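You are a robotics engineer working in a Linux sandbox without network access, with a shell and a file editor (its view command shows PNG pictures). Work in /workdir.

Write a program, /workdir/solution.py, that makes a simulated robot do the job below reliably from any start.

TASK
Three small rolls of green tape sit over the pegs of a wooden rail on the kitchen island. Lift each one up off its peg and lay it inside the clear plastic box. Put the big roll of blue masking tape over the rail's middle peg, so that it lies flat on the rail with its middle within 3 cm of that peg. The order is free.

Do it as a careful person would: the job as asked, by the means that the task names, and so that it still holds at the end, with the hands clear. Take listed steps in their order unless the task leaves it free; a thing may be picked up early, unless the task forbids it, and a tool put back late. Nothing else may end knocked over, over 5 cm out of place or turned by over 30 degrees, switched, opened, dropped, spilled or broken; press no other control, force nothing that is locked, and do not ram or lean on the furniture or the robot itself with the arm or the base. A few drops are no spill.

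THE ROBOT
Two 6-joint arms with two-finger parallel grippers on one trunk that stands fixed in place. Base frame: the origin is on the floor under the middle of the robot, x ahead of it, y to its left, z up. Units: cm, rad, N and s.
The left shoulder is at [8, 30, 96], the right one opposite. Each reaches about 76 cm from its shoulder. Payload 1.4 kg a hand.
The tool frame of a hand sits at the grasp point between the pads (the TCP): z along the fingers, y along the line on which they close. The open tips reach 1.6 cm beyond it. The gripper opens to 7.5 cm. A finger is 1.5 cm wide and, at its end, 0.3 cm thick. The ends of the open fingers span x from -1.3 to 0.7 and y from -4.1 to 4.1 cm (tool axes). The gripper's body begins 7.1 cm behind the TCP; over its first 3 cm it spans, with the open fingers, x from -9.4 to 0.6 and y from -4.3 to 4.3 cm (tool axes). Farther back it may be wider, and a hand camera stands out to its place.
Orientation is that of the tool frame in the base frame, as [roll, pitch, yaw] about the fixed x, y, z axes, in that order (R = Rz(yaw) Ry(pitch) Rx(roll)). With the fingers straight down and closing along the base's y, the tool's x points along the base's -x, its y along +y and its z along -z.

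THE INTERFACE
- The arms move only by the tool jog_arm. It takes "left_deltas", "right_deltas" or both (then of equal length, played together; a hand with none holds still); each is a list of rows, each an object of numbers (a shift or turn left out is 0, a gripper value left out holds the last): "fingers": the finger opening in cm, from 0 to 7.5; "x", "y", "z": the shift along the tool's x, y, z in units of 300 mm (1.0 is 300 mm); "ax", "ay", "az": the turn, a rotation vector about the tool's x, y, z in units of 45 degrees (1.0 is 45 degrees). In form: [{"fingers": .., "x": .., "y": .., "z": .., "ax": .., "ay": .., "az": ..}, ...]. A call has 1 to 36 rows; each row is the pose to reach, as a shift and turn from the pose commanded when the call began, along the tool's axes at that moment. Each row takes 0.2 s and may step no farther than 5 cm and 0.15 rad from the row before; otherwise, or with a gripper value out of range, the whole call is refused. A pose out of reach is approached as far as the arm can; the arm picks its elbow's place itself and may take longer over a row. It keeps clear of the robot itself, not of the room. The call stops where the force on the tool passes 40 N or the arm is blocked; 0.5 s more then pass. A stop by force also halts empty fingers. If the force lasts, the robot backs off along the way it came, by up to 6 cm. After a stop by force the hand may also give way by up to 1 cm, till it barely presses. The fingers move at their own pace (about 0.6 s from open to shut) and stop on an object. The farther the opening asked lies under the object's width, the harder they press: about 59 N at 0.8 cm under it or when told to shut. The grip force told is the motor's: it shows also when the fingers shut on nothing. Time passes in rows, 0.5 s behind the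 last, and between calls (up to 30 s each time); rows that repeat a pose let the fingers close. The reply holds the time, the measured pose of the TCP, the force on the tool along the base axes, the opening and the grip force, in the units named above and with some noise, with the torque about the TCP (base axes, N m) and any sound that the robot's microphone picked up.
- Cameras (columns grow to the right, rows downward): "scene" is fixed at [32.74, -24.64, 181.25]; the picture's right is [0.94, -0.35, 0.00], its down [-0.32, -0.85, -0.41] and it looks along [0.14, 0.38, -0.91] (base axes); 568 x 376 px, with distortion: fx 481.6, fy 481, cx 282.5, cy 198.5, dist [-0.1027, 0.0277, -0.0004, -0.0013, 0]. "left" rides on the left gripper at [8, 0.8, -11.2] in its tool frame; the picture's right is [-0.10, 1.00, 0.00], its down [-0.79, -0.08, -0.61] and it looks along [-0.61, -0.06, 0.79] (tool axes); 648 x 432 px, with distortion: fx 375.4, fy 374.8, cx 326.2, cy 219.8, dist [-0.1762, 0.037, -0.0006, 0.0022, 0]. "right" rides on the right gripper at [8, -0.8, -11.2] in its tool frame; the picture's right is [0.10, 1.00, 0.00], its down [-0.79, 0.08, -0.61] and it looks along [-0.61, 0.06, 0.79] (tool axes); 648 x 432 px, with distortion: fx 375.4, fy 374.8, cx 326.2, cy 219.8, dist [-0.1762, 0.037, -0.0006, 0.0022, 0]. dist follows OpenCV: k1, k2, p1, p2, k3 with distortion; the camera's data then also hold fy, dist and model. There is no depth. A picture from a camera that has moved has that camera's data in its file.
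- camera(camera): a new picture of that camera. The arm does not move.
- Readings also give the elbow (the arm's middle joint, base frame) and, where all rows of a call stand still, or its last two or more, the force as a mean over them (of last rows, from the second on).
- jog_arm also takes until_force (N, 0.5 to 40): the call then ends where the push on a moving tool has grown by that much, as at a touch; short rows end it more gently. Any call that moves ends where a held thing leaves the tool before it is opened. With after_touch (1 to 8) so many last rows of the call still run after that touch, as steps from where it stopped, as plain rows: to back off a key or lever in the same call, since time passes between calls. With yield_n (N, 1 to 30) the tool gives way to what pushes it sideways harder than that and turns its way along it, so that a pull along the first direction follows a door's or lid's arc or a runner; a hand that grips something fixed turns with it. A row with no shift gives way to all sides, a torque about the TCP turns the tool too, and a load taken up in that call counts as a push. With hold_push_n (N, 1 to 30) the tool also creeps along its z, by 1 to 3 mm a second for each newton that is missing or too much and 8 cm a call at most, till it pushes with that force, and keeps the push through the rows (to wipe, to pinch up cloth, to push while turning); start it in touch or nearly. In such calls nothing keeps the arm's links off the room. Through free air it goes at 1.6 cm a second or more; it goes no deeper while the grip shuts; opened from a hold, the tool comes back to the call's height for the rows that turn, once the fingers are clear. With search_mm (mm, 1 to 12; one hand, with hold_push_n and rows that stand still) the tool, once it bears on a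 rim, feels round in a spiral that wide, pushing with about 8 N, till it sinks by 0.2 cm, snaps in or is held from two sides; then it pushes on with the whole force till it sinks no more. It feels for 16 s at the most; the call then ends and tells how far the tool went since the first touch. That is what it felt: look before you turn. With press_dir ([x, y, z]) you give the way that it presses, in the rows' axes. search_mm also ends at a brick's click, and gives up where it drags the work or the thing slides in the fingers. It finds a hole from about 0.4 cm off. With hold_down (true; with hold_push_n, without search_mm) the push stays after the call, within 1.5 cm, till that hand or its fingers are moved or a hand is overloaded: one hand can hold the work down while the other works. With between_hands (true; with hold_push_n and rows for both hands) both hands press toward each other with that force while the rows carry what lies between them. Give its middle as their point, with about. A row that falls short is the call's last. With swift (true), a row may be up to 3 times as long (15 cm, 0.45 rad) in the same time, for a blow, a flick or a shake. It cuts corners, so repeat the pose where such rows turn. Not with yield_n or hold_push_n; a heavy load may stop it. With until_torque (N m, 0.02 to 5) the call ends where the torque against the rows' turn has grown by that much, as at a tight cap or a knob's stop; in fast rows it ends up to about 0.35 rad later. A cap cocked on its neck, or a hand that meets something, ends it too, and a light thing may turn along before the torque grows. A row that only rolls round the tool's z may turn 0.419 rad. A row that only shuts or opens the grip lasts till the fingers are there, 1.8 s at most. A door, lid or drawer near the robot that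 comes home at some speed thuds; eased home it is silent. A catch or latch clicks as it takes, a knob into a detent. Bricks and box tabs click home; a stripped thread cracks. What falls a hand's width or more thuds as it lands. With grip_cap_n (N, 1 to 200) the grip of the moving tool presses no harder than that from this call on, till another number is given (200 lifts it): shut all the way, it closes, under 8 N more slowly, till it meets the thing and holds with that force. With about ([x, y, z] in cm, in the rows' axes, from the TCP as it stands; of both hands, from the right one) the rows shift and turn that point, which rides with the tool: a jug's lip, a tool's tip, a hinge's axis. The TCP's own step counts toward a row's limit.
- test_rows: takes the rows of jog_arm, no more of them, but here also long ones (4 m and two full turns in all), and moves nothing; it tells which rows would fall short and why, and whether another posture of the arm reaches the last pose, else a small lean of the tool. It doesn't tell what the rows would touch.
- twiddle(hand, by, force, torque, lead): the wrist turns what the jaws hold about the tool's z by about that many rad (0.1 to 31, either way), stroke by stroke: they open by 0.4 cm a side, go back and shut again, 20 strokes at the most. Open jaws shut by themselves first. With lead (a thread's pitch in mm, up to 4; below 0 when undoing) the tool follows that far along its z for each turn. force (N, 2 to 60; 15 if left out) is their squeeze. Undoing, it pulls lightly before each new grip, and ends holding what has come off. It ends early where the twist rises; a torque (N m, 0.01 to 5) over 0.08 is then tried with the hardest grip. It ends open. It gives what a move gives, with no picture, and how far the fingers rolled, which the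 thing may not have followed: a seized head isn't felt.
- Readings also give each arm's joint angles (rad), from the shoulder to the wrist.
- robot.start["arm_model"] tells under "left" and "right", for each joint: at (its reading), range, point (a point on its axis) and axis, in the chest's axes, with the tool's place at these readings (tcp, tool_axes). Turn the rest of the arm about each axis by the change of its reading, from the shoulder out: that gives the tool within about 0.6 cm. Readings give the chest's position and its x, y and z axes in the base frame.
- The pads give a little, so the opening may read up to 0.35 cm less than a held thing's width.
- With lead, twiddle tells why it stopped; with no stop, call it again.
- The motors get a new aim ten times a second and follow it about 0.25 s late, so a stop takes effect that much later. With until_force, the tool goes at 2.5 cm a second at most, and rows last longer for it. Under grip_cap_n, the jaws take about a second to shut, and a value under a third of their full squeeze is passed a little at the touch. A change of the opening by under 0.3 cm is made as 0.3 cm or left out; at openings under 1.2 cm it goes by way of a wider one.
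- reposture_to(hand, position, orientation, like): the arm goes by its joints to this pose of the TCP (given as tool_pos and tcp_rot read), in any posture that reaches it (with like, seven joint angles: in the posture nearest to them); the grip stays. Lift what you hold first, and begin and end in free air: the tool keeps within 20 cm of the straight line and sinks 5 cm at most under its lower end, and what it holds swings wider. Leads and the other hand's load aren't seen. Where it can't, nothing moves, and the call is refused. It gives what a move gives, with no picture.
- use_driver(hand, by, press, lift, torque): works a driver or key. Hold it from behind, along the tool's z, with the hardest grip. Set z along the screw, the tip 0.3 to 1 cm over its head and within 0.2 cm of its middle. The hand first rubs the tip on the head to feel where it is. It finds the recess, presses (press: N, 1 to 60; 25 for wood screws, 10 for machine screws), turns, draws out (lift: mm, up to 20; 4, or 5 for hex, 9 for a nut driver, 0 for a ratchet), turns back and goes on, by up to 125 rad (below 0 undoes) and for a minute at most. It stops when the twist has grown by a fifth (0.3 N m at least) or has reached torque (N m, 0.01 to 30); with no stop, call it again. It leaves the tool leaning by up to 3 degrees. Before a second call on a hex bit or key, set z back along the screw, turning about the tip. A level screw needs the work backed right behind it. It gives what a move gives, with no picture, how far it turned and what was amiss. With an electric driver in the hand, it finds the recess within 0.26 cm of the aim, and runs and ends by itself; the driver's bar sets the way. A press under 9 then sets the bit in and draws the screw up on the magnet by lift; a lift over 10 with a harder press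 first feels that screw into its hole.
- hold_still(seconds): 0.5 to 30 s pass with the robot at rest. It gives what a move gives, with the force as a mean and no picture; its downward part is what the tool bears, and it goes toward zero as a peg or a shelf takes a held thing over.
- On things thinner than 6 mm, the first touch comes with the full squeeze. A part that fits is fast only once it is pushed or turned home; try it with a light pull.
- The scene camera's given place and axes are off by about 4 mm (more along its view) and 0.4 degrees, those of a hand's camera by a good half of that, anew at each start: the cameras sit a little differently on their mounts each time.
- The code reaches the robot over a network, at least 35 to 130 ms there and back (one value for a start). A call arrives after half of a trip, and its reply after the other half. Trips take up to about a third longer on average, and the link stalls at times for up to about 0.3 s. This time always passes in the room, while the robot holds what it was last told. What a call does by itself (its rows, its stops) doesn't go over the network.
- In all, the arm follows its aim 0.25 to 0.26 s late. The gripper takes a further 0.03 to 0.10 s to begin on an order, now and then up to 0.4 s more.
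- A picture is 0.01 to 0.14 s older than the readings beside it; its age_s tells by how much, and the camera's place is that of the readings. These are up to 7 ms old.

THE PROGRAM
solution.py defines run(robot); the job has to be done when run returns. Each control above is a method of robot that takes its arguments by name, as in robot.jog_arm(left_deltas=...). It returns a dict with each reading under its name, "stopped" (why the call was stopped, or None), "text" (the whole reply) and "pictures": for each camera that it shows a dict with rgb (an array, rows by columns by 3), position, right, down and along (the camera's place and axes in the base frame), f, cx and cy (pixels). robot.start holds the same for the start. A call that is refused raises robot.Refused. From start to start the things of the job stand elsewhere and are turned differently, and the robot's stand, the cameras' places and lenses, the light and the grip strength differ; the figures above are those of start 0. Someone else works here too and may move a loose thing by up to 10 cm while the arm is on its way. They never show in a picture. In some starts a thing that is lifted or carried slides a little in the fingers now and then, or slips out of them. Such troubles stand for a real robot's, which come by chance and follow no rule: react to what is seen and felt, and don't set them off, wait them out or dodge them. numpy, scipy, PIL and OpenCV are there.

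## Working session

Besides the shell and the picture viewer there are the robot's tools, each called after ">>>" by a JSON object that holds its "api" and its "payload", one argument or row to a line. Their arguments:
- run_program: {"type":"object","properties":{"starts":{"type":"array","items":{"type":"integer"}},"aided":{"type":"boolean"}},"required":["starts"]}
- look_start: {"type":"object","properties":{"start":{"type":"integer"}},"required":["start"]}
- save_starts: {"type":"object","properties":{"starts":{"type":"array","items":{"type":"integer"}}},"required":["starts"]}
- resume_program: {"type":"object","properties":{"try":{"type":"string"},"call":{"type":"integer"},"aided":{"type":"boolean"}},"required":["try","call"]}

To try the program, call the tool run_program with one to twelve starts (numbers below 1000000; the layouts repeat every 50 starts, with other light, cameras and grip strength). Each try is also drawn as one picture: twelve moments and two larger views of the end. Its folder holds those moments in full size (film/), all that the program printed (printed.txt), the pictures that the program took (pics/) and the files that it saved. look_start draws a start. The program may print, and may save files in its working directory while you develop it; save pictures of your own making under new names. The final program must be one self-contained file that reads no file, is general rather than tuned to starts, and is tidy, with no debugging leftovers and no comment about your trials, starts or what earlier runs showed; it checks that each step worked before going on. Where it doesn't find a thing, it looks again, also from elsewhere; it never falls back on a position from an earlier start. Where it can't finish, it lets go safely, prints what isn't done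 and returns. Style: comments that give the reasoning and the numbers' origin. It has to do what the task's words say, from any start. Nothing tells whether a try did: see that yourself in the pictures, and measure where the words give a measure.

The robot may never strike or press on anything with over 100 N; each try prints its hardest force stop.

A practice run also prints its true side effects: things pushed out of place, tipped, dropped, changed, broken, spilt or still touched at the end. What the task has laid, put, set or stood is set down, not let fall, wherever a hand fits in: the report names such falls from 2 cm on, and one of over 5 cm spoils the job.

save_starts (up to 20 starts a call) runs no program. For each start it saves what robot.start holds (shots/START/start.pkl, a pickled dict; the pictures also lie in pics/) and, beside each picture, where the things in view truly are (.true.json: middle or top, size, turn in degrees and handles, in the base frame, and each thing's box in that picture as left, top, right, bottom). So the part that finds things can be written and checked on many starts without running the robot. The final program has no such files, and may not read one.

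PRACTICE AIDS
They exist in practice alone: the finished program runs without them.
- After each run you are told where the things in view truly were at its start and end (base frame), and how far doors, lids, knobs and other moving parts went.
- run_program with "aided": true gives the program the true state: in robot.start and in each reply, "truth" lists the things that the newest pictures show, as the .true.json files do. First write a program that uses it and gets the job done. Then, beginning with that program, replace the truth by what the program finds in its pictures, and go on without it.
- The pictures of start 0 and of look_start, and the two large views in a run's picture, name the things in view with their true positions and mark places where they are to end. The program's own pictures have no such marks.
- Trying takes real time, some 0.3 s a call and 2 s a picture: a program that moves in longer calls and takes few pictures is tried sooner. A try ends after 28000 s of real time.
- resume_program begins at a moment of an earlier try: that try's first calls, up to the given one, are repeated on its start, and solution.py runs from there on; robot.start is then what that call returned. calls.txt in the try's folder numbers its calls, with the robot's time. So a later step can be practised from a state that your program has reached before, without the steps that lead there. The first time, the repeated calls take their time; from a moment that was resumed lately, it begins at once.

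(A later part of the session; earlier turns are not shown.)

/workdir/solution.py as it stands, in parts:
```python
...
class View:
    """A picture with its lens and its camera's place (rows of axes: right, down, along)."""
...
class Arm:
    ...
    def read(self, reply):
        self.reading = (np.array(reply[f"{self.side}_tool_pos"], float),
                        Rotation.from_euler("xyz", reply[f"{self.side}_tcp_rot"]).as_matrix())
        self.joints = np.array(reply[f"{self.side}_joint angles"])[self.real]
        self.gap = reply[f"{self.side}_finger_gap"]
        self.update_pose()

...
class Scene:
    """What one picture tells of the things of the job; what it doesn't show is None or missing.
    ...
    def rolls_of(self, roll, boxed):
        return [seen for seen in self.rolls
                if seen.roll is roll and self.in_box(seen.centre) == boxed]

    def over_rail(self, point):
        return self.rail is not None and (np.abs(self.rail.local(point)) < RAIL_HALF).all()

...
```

>>> {"api": "run_program", "payload": {
  "starts": [483536,212388,827476,170616,255975,452153,643735,481461,972232,884869,298412,966957]
}}

```text
start 483536: the program ran to its end; ended at 618 s after 273 calls; force stops 0; side effects: none; picture: runs/038_start483536/film.png
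truly, at the start (base frame, cm): insulating tape middle [57.0, 11.8, 93.5], turned -90.0 degrees; food box top [41.6, -5.2, 89.2], turned -29.0 degrees; insulating tape middle [57.0, -4.2, 93.5], turned -90.0 degrees; insulating tape middle [57.0, 3.8, 93.5], turned -90.0 degrees; masking tape roll middle [38.0, 13.6, 90.6], turned 42.0 degrees; dowelled rail middle [57.0, 3.8, 90.7], turned -90.0 degrees; dowel 1 middle [57.0, 11.8, 93.8], slid to 0.0 (shut -0.1, open 1.5); soft-face mallet middle [45.5, -32.7, 90.6], turned 0.0 degrees; dowel 2 middle [57.0, 3.8, 93.8], slid to 0.0 (shut -0.1, open 1.5); food box middle [41.6, -5.2, 91.8], turned -29.0 degrees; dowel 3 middle [57.0, -4.2, 93.8], slid to 0.0 (shut -0.1, open 1.5)
truly, at the end (base frame, cm): insulating tape middle [44.7, -6.6, 90.1], turned -89.0 degrees; food box top [41.6, -5.2, 89.2], turned -29.0 degrees; insulating tape middle [41.2, -5.1, 92.0], turned -50.0 degrees; insulating tape middle [38.4, -3.5, 90.1], turned 120.0 degrees; masking tape roll middle [57.4, 3.5, 94.4], turned 11.0 degrees; dowelled rail middle [57.0, 3.8, 90.7], turned -90.0 degrees; soft-face mallet middle [45.5, -32.7, 90.6], turned 0.0 degrees
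truly, parts that move: dowel 1 slides from -1 (shut) to 15 (open) mm: 0 at the start, 0 to 0 on the way, 0 at the end; dowel 2 slides from -1 (shut) to 15 (open) mm: 0 at the start, 0 to 0 on the way, 0 at the end; dowel 3 slides from -1 (shut) to 15 (open) mm: 0 at the start, 0 to 0 on the way, 0 at the end
Done.

start 212388: the program ran to its end; ended at 597 s after 267 calls; force stops 0; side effects: none; picture: runs/038_start212388/film.png
truly, at the start (base frame, cm): insulating tape middle [57.0, 14.7, 93.5], turned -90.0 degrees; food box top [41.8, -11.8, 89.2], turned 162.0 degrees; insulating tape middle [57.0, -1.3, 93.5], turned -90.0 degrees; insulating tape middle [57.0, 6.7, 93.5], turned -90.0 degrees; masking tape roll middle [41.4, 22.4, 90.6], turned -145.0 degrees; dowelled rail middle [57.0, 6.7, 90.7], turned -90.0 degrees; dowel 1 middle [57.0, 14.7, 93.8], slid to 0.0 (shut -0.1, open 1.5); dowel 2 middle [57.0, 6.7, 93.8], slid to 0.0 (shut -0.1, open 1.5); soft-face mallet middle [45.5, -29.8, 90.6], turned 0.0 degrees; food box middle [41.8, -11.8, 91.8], turned 162.0 degrees; dowel 3 middle [57.0, -1.3, 93.8], slid to 0.0 (shut -0.1, open 1.5)
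truly, at the end (base frame, cm): insulating tape middle [45.4, -12.9, 90.1], turned -69.0 degrees; food box top [41.9, -11.8, 89.2], turned 162.0 degrees; insulating tape middle [42.2, -11.8, 92.0], turned -79.0 degrees; insulating tape middle [38.5, -10.6, 90.1], turned -38.0 degrees; masking tape roll middle [56.8, 6.5, 94.4], turned -168.0 degrees; dowelled rail middle [57.0, 6.7, 90.7], turned -90.0 degrees; soft-face mallet middle [45.5, -29.8, 90.6], turned 0.0 degrees; food box middle [41.9, -11.8, 91.8], turned 162.0 degrees
truly, parts that move: dowel 1 slides from -1 (shut) to 15 (open) mm: 0 at the start, 0 to 0 on the way, 0 at the end; dowel 2 slides from -1 (shut) to 15 (open) mm: 0 at the start, 0 to 0 on the way, 0 at the end; dowel 3 slides from -1 (shut) to 15 (open) mm: 0 at the start, 0 to 0 on the way, 0 at the end; near island cabinet top drawer slides from 0 (shut) to 460 (open) mm: 0 at the start, 0 to 0 on the way, 0 at the end
Done.

start 827476: the program ran to its end; ended at 620 s after 266 calls; force stops 0; side effects: none; picture: runs/038_start827476/film.png
truly, at the start (base frame, cm): insulating tape middle [62.0, 3.5, 93.5], turned -90.0 degrees; food box top [49.6, -21.3, 89.2], turned 109.0 degrees; insulating tape middle [62.0, -12.5, 93.5], turned -90.0 degrees; insulating tape middle [62.0, -4.5, 93.5], turned -90.0 degrees; masking tape roll middle [46.4, -0.1, 90.6], turned 80.0 degrees; dowelled rail middle [62.0, -4.5, 90.7], turned -90.0 degrees; food box middle [49.6, -21.3, 91.8], turned 109.0 degrees; soft-face mallet middle [50.5, -41.0, 90.6], turned 0.0 degrees; dowel 3 middle [62.0, -12.5, 93.8], slid to 0.0 (shut -0.1, open 1.5); dowel 2 middle [62.0, -4.5, 93.8], slid to 0.0 (shut -0.1, open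 1.5); dowel 1 middle [62.0, 3.5, 93.8], slid to 0.0 (shut -0.1, open 1.5)
truly, at the end (base frame, cm): insulating tape middle [51.0, -24.7, 90.1], turned -140.0 degrees; food box top [49.7, -21.3, 89.2], turned 109.0 degrees; insulating tape middle [50.0, -21.2, 92.0], turned -96.0 degrees; insulating tape middle [48.6, -18.0, 90.1], turned -29.0 degrees; masking tape roll middle [61.7, -4.1, 94.4], turned 72.0 degrees; dowelled rail middle [62.0, -4.5, 90.7], turned -90.0 degrees; food box middle [49.7, -21.3, 91.8], turned 109.0 degrees; soft-face mallet middle [50.5, -41.0, 90.6], turned 0.0 degrees
truly, parts that move: dowel 3 slides from -1 (shut) to 15 (open) mm: 0 at the start, 0 to 0 on the way, 0 at the end; dowel 2 slides from -1 (shut) to 15 (open) mm: 0 at the start, 0 to 0 on the way, 0 at the end; dowel 1 slides from -1 (shut) to 15 (open) mm: 0 at the start, 0 to 0 on the way, 0 at the end
Done.

start 170616: the program ran to its end; ended at 597 s after 262 calls; force stops 0; side effects: none; picture: runs/038_start170616/film.png
truly, at the start (base frame, cm): insulating tape middle [57.0, 23.0, 93.5], turned -90.0 degrees; food box top [44.3, -3.9, 89.2], turned -84.0 degrees; insulating tape middle [57.0, 7.0, 93.5], turned -90.0 degrees; insulating tape middle [57.0, 15.0, 93.5], turned -90.0 degrees; masking tape roll middle [36.9, 29.0, 90.6], turned 80.0 degrees; dowelled rail middle [57.0, 15.0, 90.7], turned -90.0 degrees; dowel 1 middle [57.0, 23.0, 93.8], slid to 0.0 (shut -0.1, open 1.5); dowel 2 middle [57.0, 15.0, 93.8], slid to 0.0 (shut -0.1, open 1.5); dowel 3 middle [57.0, 7.0, 93.8], slid to 0.0 (shut -0.1, open 1.5); food box middle [44.3, -3.9, 91.8], turned -84.0 degrees; soft-face mallet middle [45.5, -21.5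, 90.6], turned 0.0 degrees
truly, at the end (base frame, cm): insulating tape middle [43.9, -0.2, 90.1], turned -45.0 degrees; food box top [44.3, -3.9, 89.2], turned -84.0 degrees; insulating tape middle [44.8, -4.2, 92.0], turned -97.0 degrees; insulating tape middle [44.8, -7.6, 90.1], turned -118.0 degrees; masking tape roll middle [57.2, 15.0, 94.4], turned 53.0 degrees; dowelled rail middle [57.0, 15.0, 90.7], turned -90.0 degrees; soft-face mallet middle [45.5, -21.5, 90.6], turned 0.0 degrees; dowel 1 middle [57.0, 23.0, 93.8], slid to 0.0 (shut -0.1, open 1.5)
truly, parts that move: dowel 1 slides from -1 (shut) to 15 (open) mm: 0 at the start, 0 to 0 on the way, 0 at the end; dowel 2 slides from -1 (shut) to 15 (open) mm: 0 at the start, 0 to 0 on the way, 0 at the end; dowel 3 slides from -1 (shut) to 15 (open) mm: 0 at the start, 0 to 0 on the way, 0 at the end; near island cabinet top drawer slides from 0 (shut) to 460 (open) mm: 0 at the start, 0 to 0 on the way, 0 at the end
Done.

start 255975: the program ran to its end; ended at 649 s after 274 calls; force stops 0; side effects: none; picture: runs/038_start255975/film.png
truly, at the start (base frame, cm): insulating tape middle [62.0, -0.1, 93.5], turned -90.0 degrees; food box top [45.1, -23.0, 89.2], turned 112.0 degrees; insulating tape middle [62.0, -16.1, 93.5], turned -90.0 degrees; insulating tape middle [62.0, -8.1, 93.5], turned -90.0 degrees; masking tape roll middle [47.1, -2.6, 90.6], turned 76.0 degrees; dowelled rail middle [62.0, -8.1, 90.7], turned -90.0 degrees; food box middle [45.1, -23.0, 91.8], turned 112.0 degrees; soft-face mallet middle [50.5, -44.6, 90.6], turned 0.0 degrees; dowel 3 middle [62.0, -16.1, 93.8], slid to 0.0 (shut -0.1, open 1.5); dowel 2 middle [62.0, -8.1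, 93.8], slid to 0.0 (shut -0.1, open 1.5); dowel 1 middle [62.0, -0.1, 93.8], slid to 0.0 (shut -0.1, open 1.5)
truly, at the end (base frame, cm): insulating tape middle [46.9, -26.2, 90.1], turned -137.0 degrees; food box top [45.2, -23.0, 89.2], turned 113.0 degrees; insulating tape middle [44.0, -19.6, 90.1], turned -90.0 degrees; insulating tape middle [45.7, -22.9, 92.0], turned -80.0 degrees; masking tape roll middle [61.4, -8.1, 94.4], turned 78.0 degrees; dowelled rail middle [62.0, -8.1, 90.7], turned -90.0 degrees; food box middle [45.2, -23.0, 91.8], turned 113.0 degrees; soft-face mallet middle [50.5, -44.6, 90.6], turned 0.0 degrees
truly, parts that move: dowel 3 slides from -1 (shut) to 15 (open) mm: 0 at the start, 0 to 0 on the way, 0 at the end; dowel 2 slides from -1 (shut) to 15 (open) mm: 0 at the start, 0 to 0 on the way, 0 at the end; dowel 1 slides from -1 (shut) to 15 (open) mm: 0 at the start, 0 to 0 on the way, 0 at the end
Done.

start 452153: the program ran to its end; ended at 642 s after 281 calls; force stops 0; side effects: none; picture: runs/038_start452153/film.png
truly, at the start (base frame, cm): insulating tape middle [62.0, 6.7, 93.5], turned -90.0 degrees; food box top [45.0, -21.6, 89.2], turned -22.0 degrees; insulating tape middle [62.0, -9.3, 93.5], turned -90.0 degrees; insulating tape middle [62.0, -1.3, 93.5], turned -90.0 degrees; masking tape roll middle [47.5, -5.9, 90.6], turned 140.0 degrees; dowelled rail middle [62.0, -1.3, 90.7], turned -90.0 degrees; food box middle [45.0, -21.6, 91.8], turned -22.0 degrees; soft-face mallet middle [50.6, -37.0, 90.6], turned -3.0 degrees; dowel 1 middle [62.0, 6.7, 93.8], slid to 0.0 (shut -0.1, open 1.5); dowel 3 middle [62.0, -9.3, 93.8], slid to 0.0 (shut -0.1, open 1.5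); dowel 2 middle [62.0, -1.3, 93.8], slid to 0.0 (shut -0.1, open 1.5)
truly, at the end (base frame, cm): insulating tape middle [48.9, -22.8, 90.1], turned -73.0 degrees; food box top [45.3, -21.4, 89.2], turned -23.0 degrees; insulating tape middle [45.8, -21.4, 92.0], turned -96.0 degrees; insulating tape middle [42.3, -19.9, 90.1], turned -48.0 degrees; masking tape roll middle [61.3, -0.9, 94.4], turned 159.0 degrees; dowelled rail middle [62.0, -1.3, 90.7], turned -90.0 degrees; food box middle [45.3, -21.4, 91.8], turned -23.0 degrees; soft-face mallet middle [50.6, -37.0, 90.6], turned -3.0 degrees
truly, parts that move: dowel 1 slides from -1 (shut) to 15 (open) mm: 0 at the start, 0 to 0 on the way, 0 at the end; dowel 3 slides from -1 (shut) to 15 (open) mm: 0 at the start, 0 to 0 on the way, 0 at the end; dowel 2 slides from -1 (shut) to 15 (open) mm: 0 at the start, 0 to 0 on the way, 0 at the end
Looking again: the green roll isn't where it was expected.
Done.

start 643735: the program ran to its end; ended at 629 s after 269 calls; force stops 0; side effects: none; picture: runs/038_start643735/film.png
truly, at the start (base frame, cm): insulating tape middle [62.0, 5.3, 93.5], turned -90.0 degrees; food box top [44.5, -21.2, 89.2], turned -161.0 degrees; insulating tape middle [62.0, -10.7, 93.5], turned -90.0 degrees; insulating tape middle [62.0, -2.7, 93.5], turned -90.0 degrees; masking tape roll middle [51.9, 13.9, 90.6], turned -84.0 degrees; dowelled rail middle [62.0, -2.7, 90.7], turned -90.0 degrees; food box middle [44.5, -21.2, 91.8], turned -161.0 degrees; soft-face mallet middle [50.5, -38.4, 90.6], turned -3.0 degrees; dowel 1 middle [62.0, 5.3, 93.8], slid to 0.0 (shut -0.1, open 1.5); dowel 3 middle [62.0, -10.7, 93.8], slid to 0.0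 (shut -0.1, open 1.5)
truly, at the end (base frame, cm): insulating tape middle [40.9, -22.7, 90.1], turned 163.0 degrees; food box top [44.5, -21.2, 89.2], turned -161.0 degrees; insulating tape middle [44.3, -21.6, 92.0], turned -135.0 degrees; insulating tape middle [47.7, -20.3, 90.1], turned -177.0 degrees; masking tape roll middle [62.1, -2.2, 94.4], turned -111.0 degrees; dowelled rail middle [62.0, -2.7, 90.7], turned -90.0 degrees; food box middle [44.5, -21.2, 91.8], turned -161.0 degrees; soft-face mallet middle [50.5, -38.4, 90.6], turned -3.0 degrees
truly, parts that move: dowel 1 slides from -1 (shut) to 15 (open) mm: 0 at the start, 0 to 0 on the way, 0 at the end; dowel 3 slides from -1 (shut) to 15 (open) mm: 0 at the start, 0 to 0 on the way, 0 at the end; dowel 2 slides from -1 (shut) to 15 (open) mm: 0 at the start, 0 to 0 on the way, 0 at the end
Done.

start 481461: the program ran to its end; ended at 686 s after 284 calls; force stops 0; side effects: none; picture: runs/038_start481461/film.png
truly, at the start (base frame, cm): insulating tape middle [62.0, 5.4, 93.5], turned -90.0 degrees; food box top [44.4, -13.9, 89.2], turned -166.0 degrees; insulating tape middle [62.0, -10.6, 93.5], turned -90.0 degrees; insulating tape middle [62.0, -2.6, 93.5], turned -90.0 degrees; masking tape roll middle [45.4, 3.7, 90.6], turned 48.0 degrees; dowelled rail middle [62.0, -2.6, 90.7], turned -90.0 degrees; food box middle [44.4, -13.9, 91.8], turned -166.0 degrees; soft-face mallet middle [50.5, -39.1, 90.6], turned 0.0 degrees; dowel 3 middle [62.0, -10.6, 93.8], slid to 0.0 (shut -0.1, open 1.5); dowel 1 middle [62.0, 5.4, 93.8], slid to 0.0 (shut -0.1, open 1.5); dowel 2 middle [62.0, -2.6, 93.8], slid to 0.0 (shut -0.1, open 1.5)
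truly, at the end (base frame, cm): insulating tape middle [47.6, -13.1, 90.1], turned -35.0 degrees; food box top [44.4, -13.9, 89.2], turned -166.0 degrees; insulating tape middle [40.7, -14.6, 90.1], turned -9.0 degrees; insulating tape middle [44.4, -13.8, 92.0], turned -52.0 degrees; masking tape roll middle [61.7, -2.6, 94.4], turned 43.0 degrees; dowelled rail middle [62.0, -2.6, 90.7], turned -90.0 degrees; soft-face mallet middle [50.5, -39.1, 90.6], turned 0.0 degrees; food box middle [44.4, -13.9, 91.8], turned -166.0 degrees
truly, parts that move: dowel 3 slides from -1 (shut) to 15 (open) mm: 0 at the start, 0 to 0 on the way, 0 at the end; dowel 1 slides from -1 (shut) to 15 (open) mm: 0 at the start, 0 to 0 on the way, 0 at the end; dowel 2 slides from -1 (shut) to 15 (open) mm: 0 at the start, 0 to 0 on the way, 0 at the end
Looking again: the green roll isn't where it was expected.
Done.

start 972232: the program ran to its end; ended at 578 s after 258 calls; force stops 0; side effects: none; picture: runs/038_start972232/film.png
truly, at the start (base frame, cm): insulating tape middle [57.0, 15.0, 93.5], turned -90.0 degrees; food box top [42.5, -14.0, 89.2], turned 88.0 degrees; insulating tape middle [57.0, -1.0, 93.5], turned -90.0 degrees; insulating tape middle [57.0, 7.0, 93.5], turned -90.0 degrees; masking tape roll middle [38.0, 9.0, 90.6], turned 120.0 degrees; dowelled rail middle [57.0, 7.0, 90.7], turned -90.0 degrees; dowel 1 middle [57.0, 15.0, 93.8], slid to 0.0 (shut -0.1, open 1.5); dowel 2 middle [57.0, 7.0, 93.8], slid to 0.0 (shut -0.1, open 1.5); soft-face mallet middle [45.5, -29.5, 90.6], turned 0.0 degrees; food box middle [42.5, -14.0, 91.8], turned 88.0 degrees; dowel 3 middle [57.0, -1.0, 93.8], slid to 0.0 (shut -0.1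, open 1.5)
truly, at the end (base frame, cm): insulating tape middle [43.1, -10.3, 90.1], turned -125.0 degrees; food box top [42.9, -14.0, 89.2], turned 90.0 degrees; insulating tape middle [43.2, -14.6, 92.0], turned -168.0 degrees; insulating tape middle [43.1, -17.6, 90.1], turned -163.0 degrees; masking tape roll middle [56.7, 6.5, 94.4], turned 121.0 degrees; dowelled rail middle [57.0, 7.0, 90.7], turned -90.0 degrees; soft-face mallet middle [45.5, -29.5, 90.6], turned 0.0 degrees; food box middle [42.9, -14.0, 91.8], turned 90.0 degrees
truly, parts that move: dowel 1 slides from -1 (shut) to 15 (open) mm: 0 at the start, 0 to 0 on the way, 0 at the end; dowel 2 slides from -1 (shut) to 15 (open) mm: 0 at the start, 0 to 0 on the way, 0 at the end; dowel 3 slides from -1 (shut) to 15 (open) mm: 0 at the start, 0 to 0 on the way, 0 at the end
Done.

start 884869: the program ran to its end; ended at 681 s after 286 calls; force stops 0; side effects: none; picture: runs/038_start884869/film.png
truly, at the start (base frame, cm): insulating tape middle [67.0, 34.9, 93.5], turned -90.0 degrees; food box top [49.7, 11.4, 89.2], turned 108.0 degrees; insulating tape middle [67.0, 18.9, 93.5], turned -90.0 degrees; insulating tape middle [67.0, 26.9, 93.5], turned -90.0 degrees; masking tape roll middle [56.1, 38.0, 90.6], turned 97.0 degrees; dowelled rail middle [67.0, 26.9, 90.7], turned -90.0 degrees; food box middle [49.7, 11.4, 91.8], turned 108.0 degrees; soft-face mallet middle [55.5, -9.6, 90.6], turned 0.0 degrees
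truly, at the end (base frame, cm): insulating tape middle [50.9, 8.4, 90.1], turned -84.0 degrees; food box top [49.5, 11.7, 89.2], turned 109.0 degrees; insulating tape middle [50.0, 11.8, 92.0], turned -115.0 degrees; insulating tape middle [48.7, 14.9, 90.1], turned -28.0 degrees; masking tape roll middle [67.1, 27.1, 94.4], turned 107.0 degrees; dowelled rail middle [67.0, 26.9, 90.7], turned -90.0 degrees; food box middle [49.5, 11.7, 91.8], turned 109.0 degrees
truly, parts that move: near island cabinet top drawer slides from 0 (shut) to 460 (open) mm: 0 at the start, 0 to 0 on the way, 0 at the end; dowel 1 slides from -1 (shut) to 15 (open) mm: 0 at the start, 0 to 0 on the way, 0 at the end; dowel 2 slides from -1 (shut) to 15 (open) mm: 0 at the start, 0 to 0 on the way, 0 at the end; dowel 3 slides from -1 (shut) to 15 (open) mm: 0 at the start, 0 to 0 on the way, 0 at the end
Looking again: the green roll isn't where it was expected.
Done.

start 298412: the program ran to its end; ended at 640 s after 274 calls; force stops 0; side effects: none; picture: runs/038_start298412/film.png
truly, at the start (base frame, cm): insulating tape middle [62.0, 4.1, 93.5], turned -90.0 degrees; food box top [46.4, -20.5, 89.2], turned 89.0 degrees; insulating tape middle [62.0, -11.9, 93.5], turned -90.0 degrees; insulating tape middle [62.0, -3.9, 93.5], turned -90.0 degrees; masking tape roll middle [44.4, 10.0, 90.6], turned -167.0 degrees; dowelled rail middle [62.0, -3.9, 90.7], turned -90.0 degrees; food box middle [46.4, -20.5, 91.8], turned 89.0 degrees; soft-face mallet middle [50.5, -40.4, 90.6], turned 0.0 degrees; dowel 3 middle [62.0, -11.9, 93.8], slid to 0.0 (shut -0.1, open 1.5); dowel 1 middle [62.0, 4.1, 93.8], slid to 0.0 (shut -0.1, open 1.5); dowel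 2 middle [62.0, -3.9, 93.8], slid to 0.0 (shut -0.1, open 1.5)
truly, at the end (base frame, cm): insulating tape middle [46.4, -24.3, 90.1], turned -141.0 degrees; food box top [46.6, -20.5, 89.2], turned 89.0 degrees; insulating tape middle [46.9, -20.5, 92.0], turned -65.0 degrees; insulating tape middle [46.7, -17.0, 90.1], turned -71.0 degrees; masking tape roll middle [61.6, -3.1, 94.4], turned 172.0 degrees; dowelled rail middle [62.0, -3.9, 90.7], turned -90.0 degrees; food box middle [46.6, -20.5, 91.8], turned 89.0 degrees; soft-face mallet middle [50.5, -40.4, 90.6], turned 0.0 degrees
truly, parts that move: dowel 3 slides from -1 (shut) to 15 (open) mm: 0 at the start, 0 to 0 on the way, 0 at the end; dowel 1 slides from -1 (shut) to 15 (open) mm: 0 at the start, 0 to 0 on the way, 0 at the end; dowel 2 slides from -1 (shut) to 15 (open) mm: 0 at the start, 0 to 0 on the way, 0 at the end
Done.

start 966957: the program ran to its end; ended at 615 s after 262 calls; force stops 0; side effects: none; picture: runs/038_start966957/film.png
truly, at the start (base frame, cm): insulating tape middle [57.0, 2.1, 93.5], turned -90.0 degrees; food box top [41.1, -26.5, 89.2], turned -22.0 degrees; insulating tape middle [57.0, -13.9, 93.5], turned -90.0 degrees; insulating tape middle [57.0, -5.9, 93.5], turned -90.0 degrees; masking tape roll middle [42.6, 8.5, 90.6], turned 65.0 degrees; dowelled rail middle [57.0, -5.9, 90.7], turned -90.0 degrees; food box middle [41.1, -26.5, 91.8], turned -22.0 degrees; soft-face mallet middle [45.5, -42.4, 90.6], turned 0.0 degrees; dowel 1 middle [57.0, 2.1, 93.8], slid to 0.0 (shut -0.1, open 1.5)
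truly, at the end (base frame, cm): insulating tape middle [38.0, -25.1, 90.1], turned -44.0 degrees; food box top [41.2, -26.5, 89.2], turned -22.0 degrees; insulating tape middle [44.5, -27.7, 90.1], turned -94.0 degrees; insulating tape middle [41.6, -26.4, 92.0], turned -73.0 degrees; masking tape roll middle [56.8, -5.3, 94.4], turned 55.0 degrees; dowelled rail middle [57.0, -5.9, 90.7], turned -90.0 degrees; food box middle [41.2, -26.5, 91.8], turned -22.0 degrees; soft-face mallet middle [45.5, -42.4, 90.6], turned 0.0 degrees
truly, parts that move: dowel 1 slides from -1 (shut) to 15 (open) mm: 0 at the start, 0 to 0 on the way, 0 at the end; dowel 2 slides from -1 (shut) to 15 (open) mm: 0 at the start, 0 to 0 on the way, 0 at the end; dowel 3 slides from -1 (shut) to 15 (open) mm: 0 at the start, 0 to 0 on the way, 0 at the end
Looking again: the green roll isn't where it was expected.
Done.
```

```bash
cd /workdir && md5sum solution.py && grep -l "slipped" runs/03[1-68]_*/printed.txt | xargs grep -c "slipped"; python3 - <<'EOF'
import glob,os,json,numpy as np
from PIL import Image, ImageDraw
ds=sorted(glob.glob('runs/038_*'))
M=Image.new('RGB',(4*380,3*252))
for i,d in enumerate(ds):
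    f=sorted(glob.glob(d+'/pics/*_scene.png'))[-1]
    im=Image.open(f).convert('RGB').resize((380,252)); ImageDraw.Draw(im).text((4,4),d.split('start')[1],fill='red'); M.paste(im,(i%4*380,i//4*252))
M.save('out/ends.png')
# rolls as each survey of the four tries shows them
import importlib.util
sp=importlib.util.spec_from_file_location('s','solution.py'); S=importlib.util.module_from_spec(sp); sp.loader.exec_module(S)
for d in ds:
    if 'expected' not in open(d+'/printed.txt').read(): continue
    print(d); last=None; prev=None
    for f in sorted(glob.glob(d+'/pics/*_scene.png'))[1:]:
        p=json.load(open(f[:-4]+'.json')); p['rgb']=np.array(Image.open(f).convert('RGB'))
        try: sc=S.Scene(S.View(p),last=last)
        except Exception as e: print('  ',f,e); continue
        last=sc
        lying=[s.centre[:2].round(1).tolist() for s in sc.rolls_of(S.GREEN,False) if not sc.over_rail(s.centre)]
        print('  ',os.path.basename(f)[:3],'lying',lying,end=';')
    print()
EOF
```

```text
2de9ccd53f46932f22da91caee211dc2  solution.py
runs/031_start200/printed.txt:1
runs/032_start214/printed.txt:2
runs/033_start233/printed.txt:1
runs/034_start236/printed.txt:1
runs/034_start239/printed.txt:1
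runs/034_start240/printed.txt:1
runs/038_start452153
   009 lying [];   057 lying [[49.1, 3.1]];   106 lying [];   150 lying [[46.7, 5.5]];   164 lying [[51.6, 2.5]];   203 lying [];   242 lying [[46.5, 6.5]];   287 lying [];   324 lying [];
runs/038_start481461
   009 lying [];   059 lying [[54.4, -23.8]];   107 lying [];   151 lying [[54.6, -21.7]];   199 lying [];   233 lying [[56.2, -23.8]];   246 lying [[47.9, -24.9]];   286 lying [];   325 lying [];
runs/038_start884869
   009 lying [];   050 lying [[53.8, 25.9]];   103 lying [];   143 lying [[56.1, 25.8]];   158 lying [[58.3, 21.0]];   203 lying [];   243 lying [[58.2, 24.2]];   283 lying [];   326 lying [];
runs/038_start966957
   003 lying [];   051 lying [[46.3, -6.4]];   098 lying [];   137 lying [[48.8, -11.6]];   152 lying [[48.8, -2.9]];   192 lying [];   229 lying [[48.8, -7.6]];   270 lying [];   302 lying [];
```

View /workdir/out/ends.png

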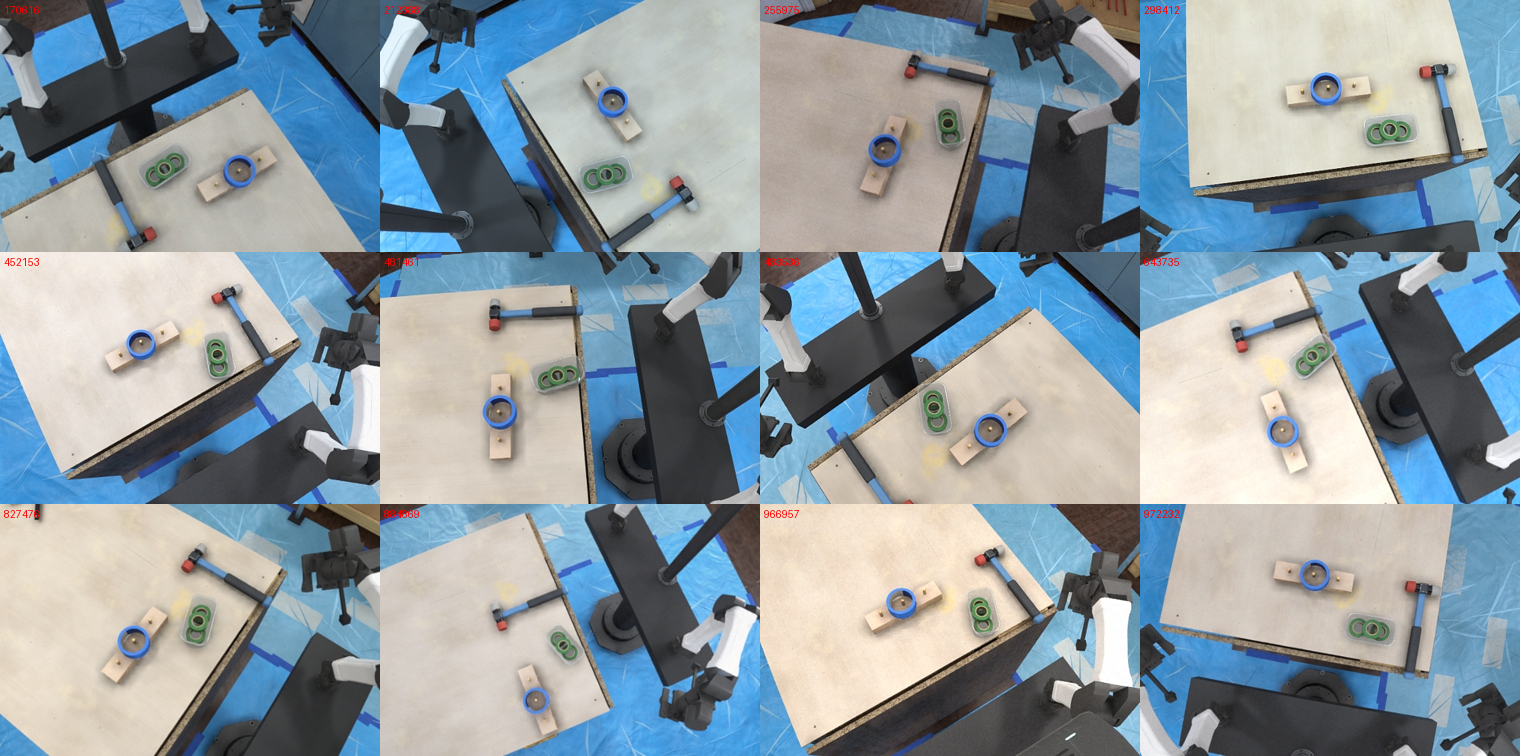

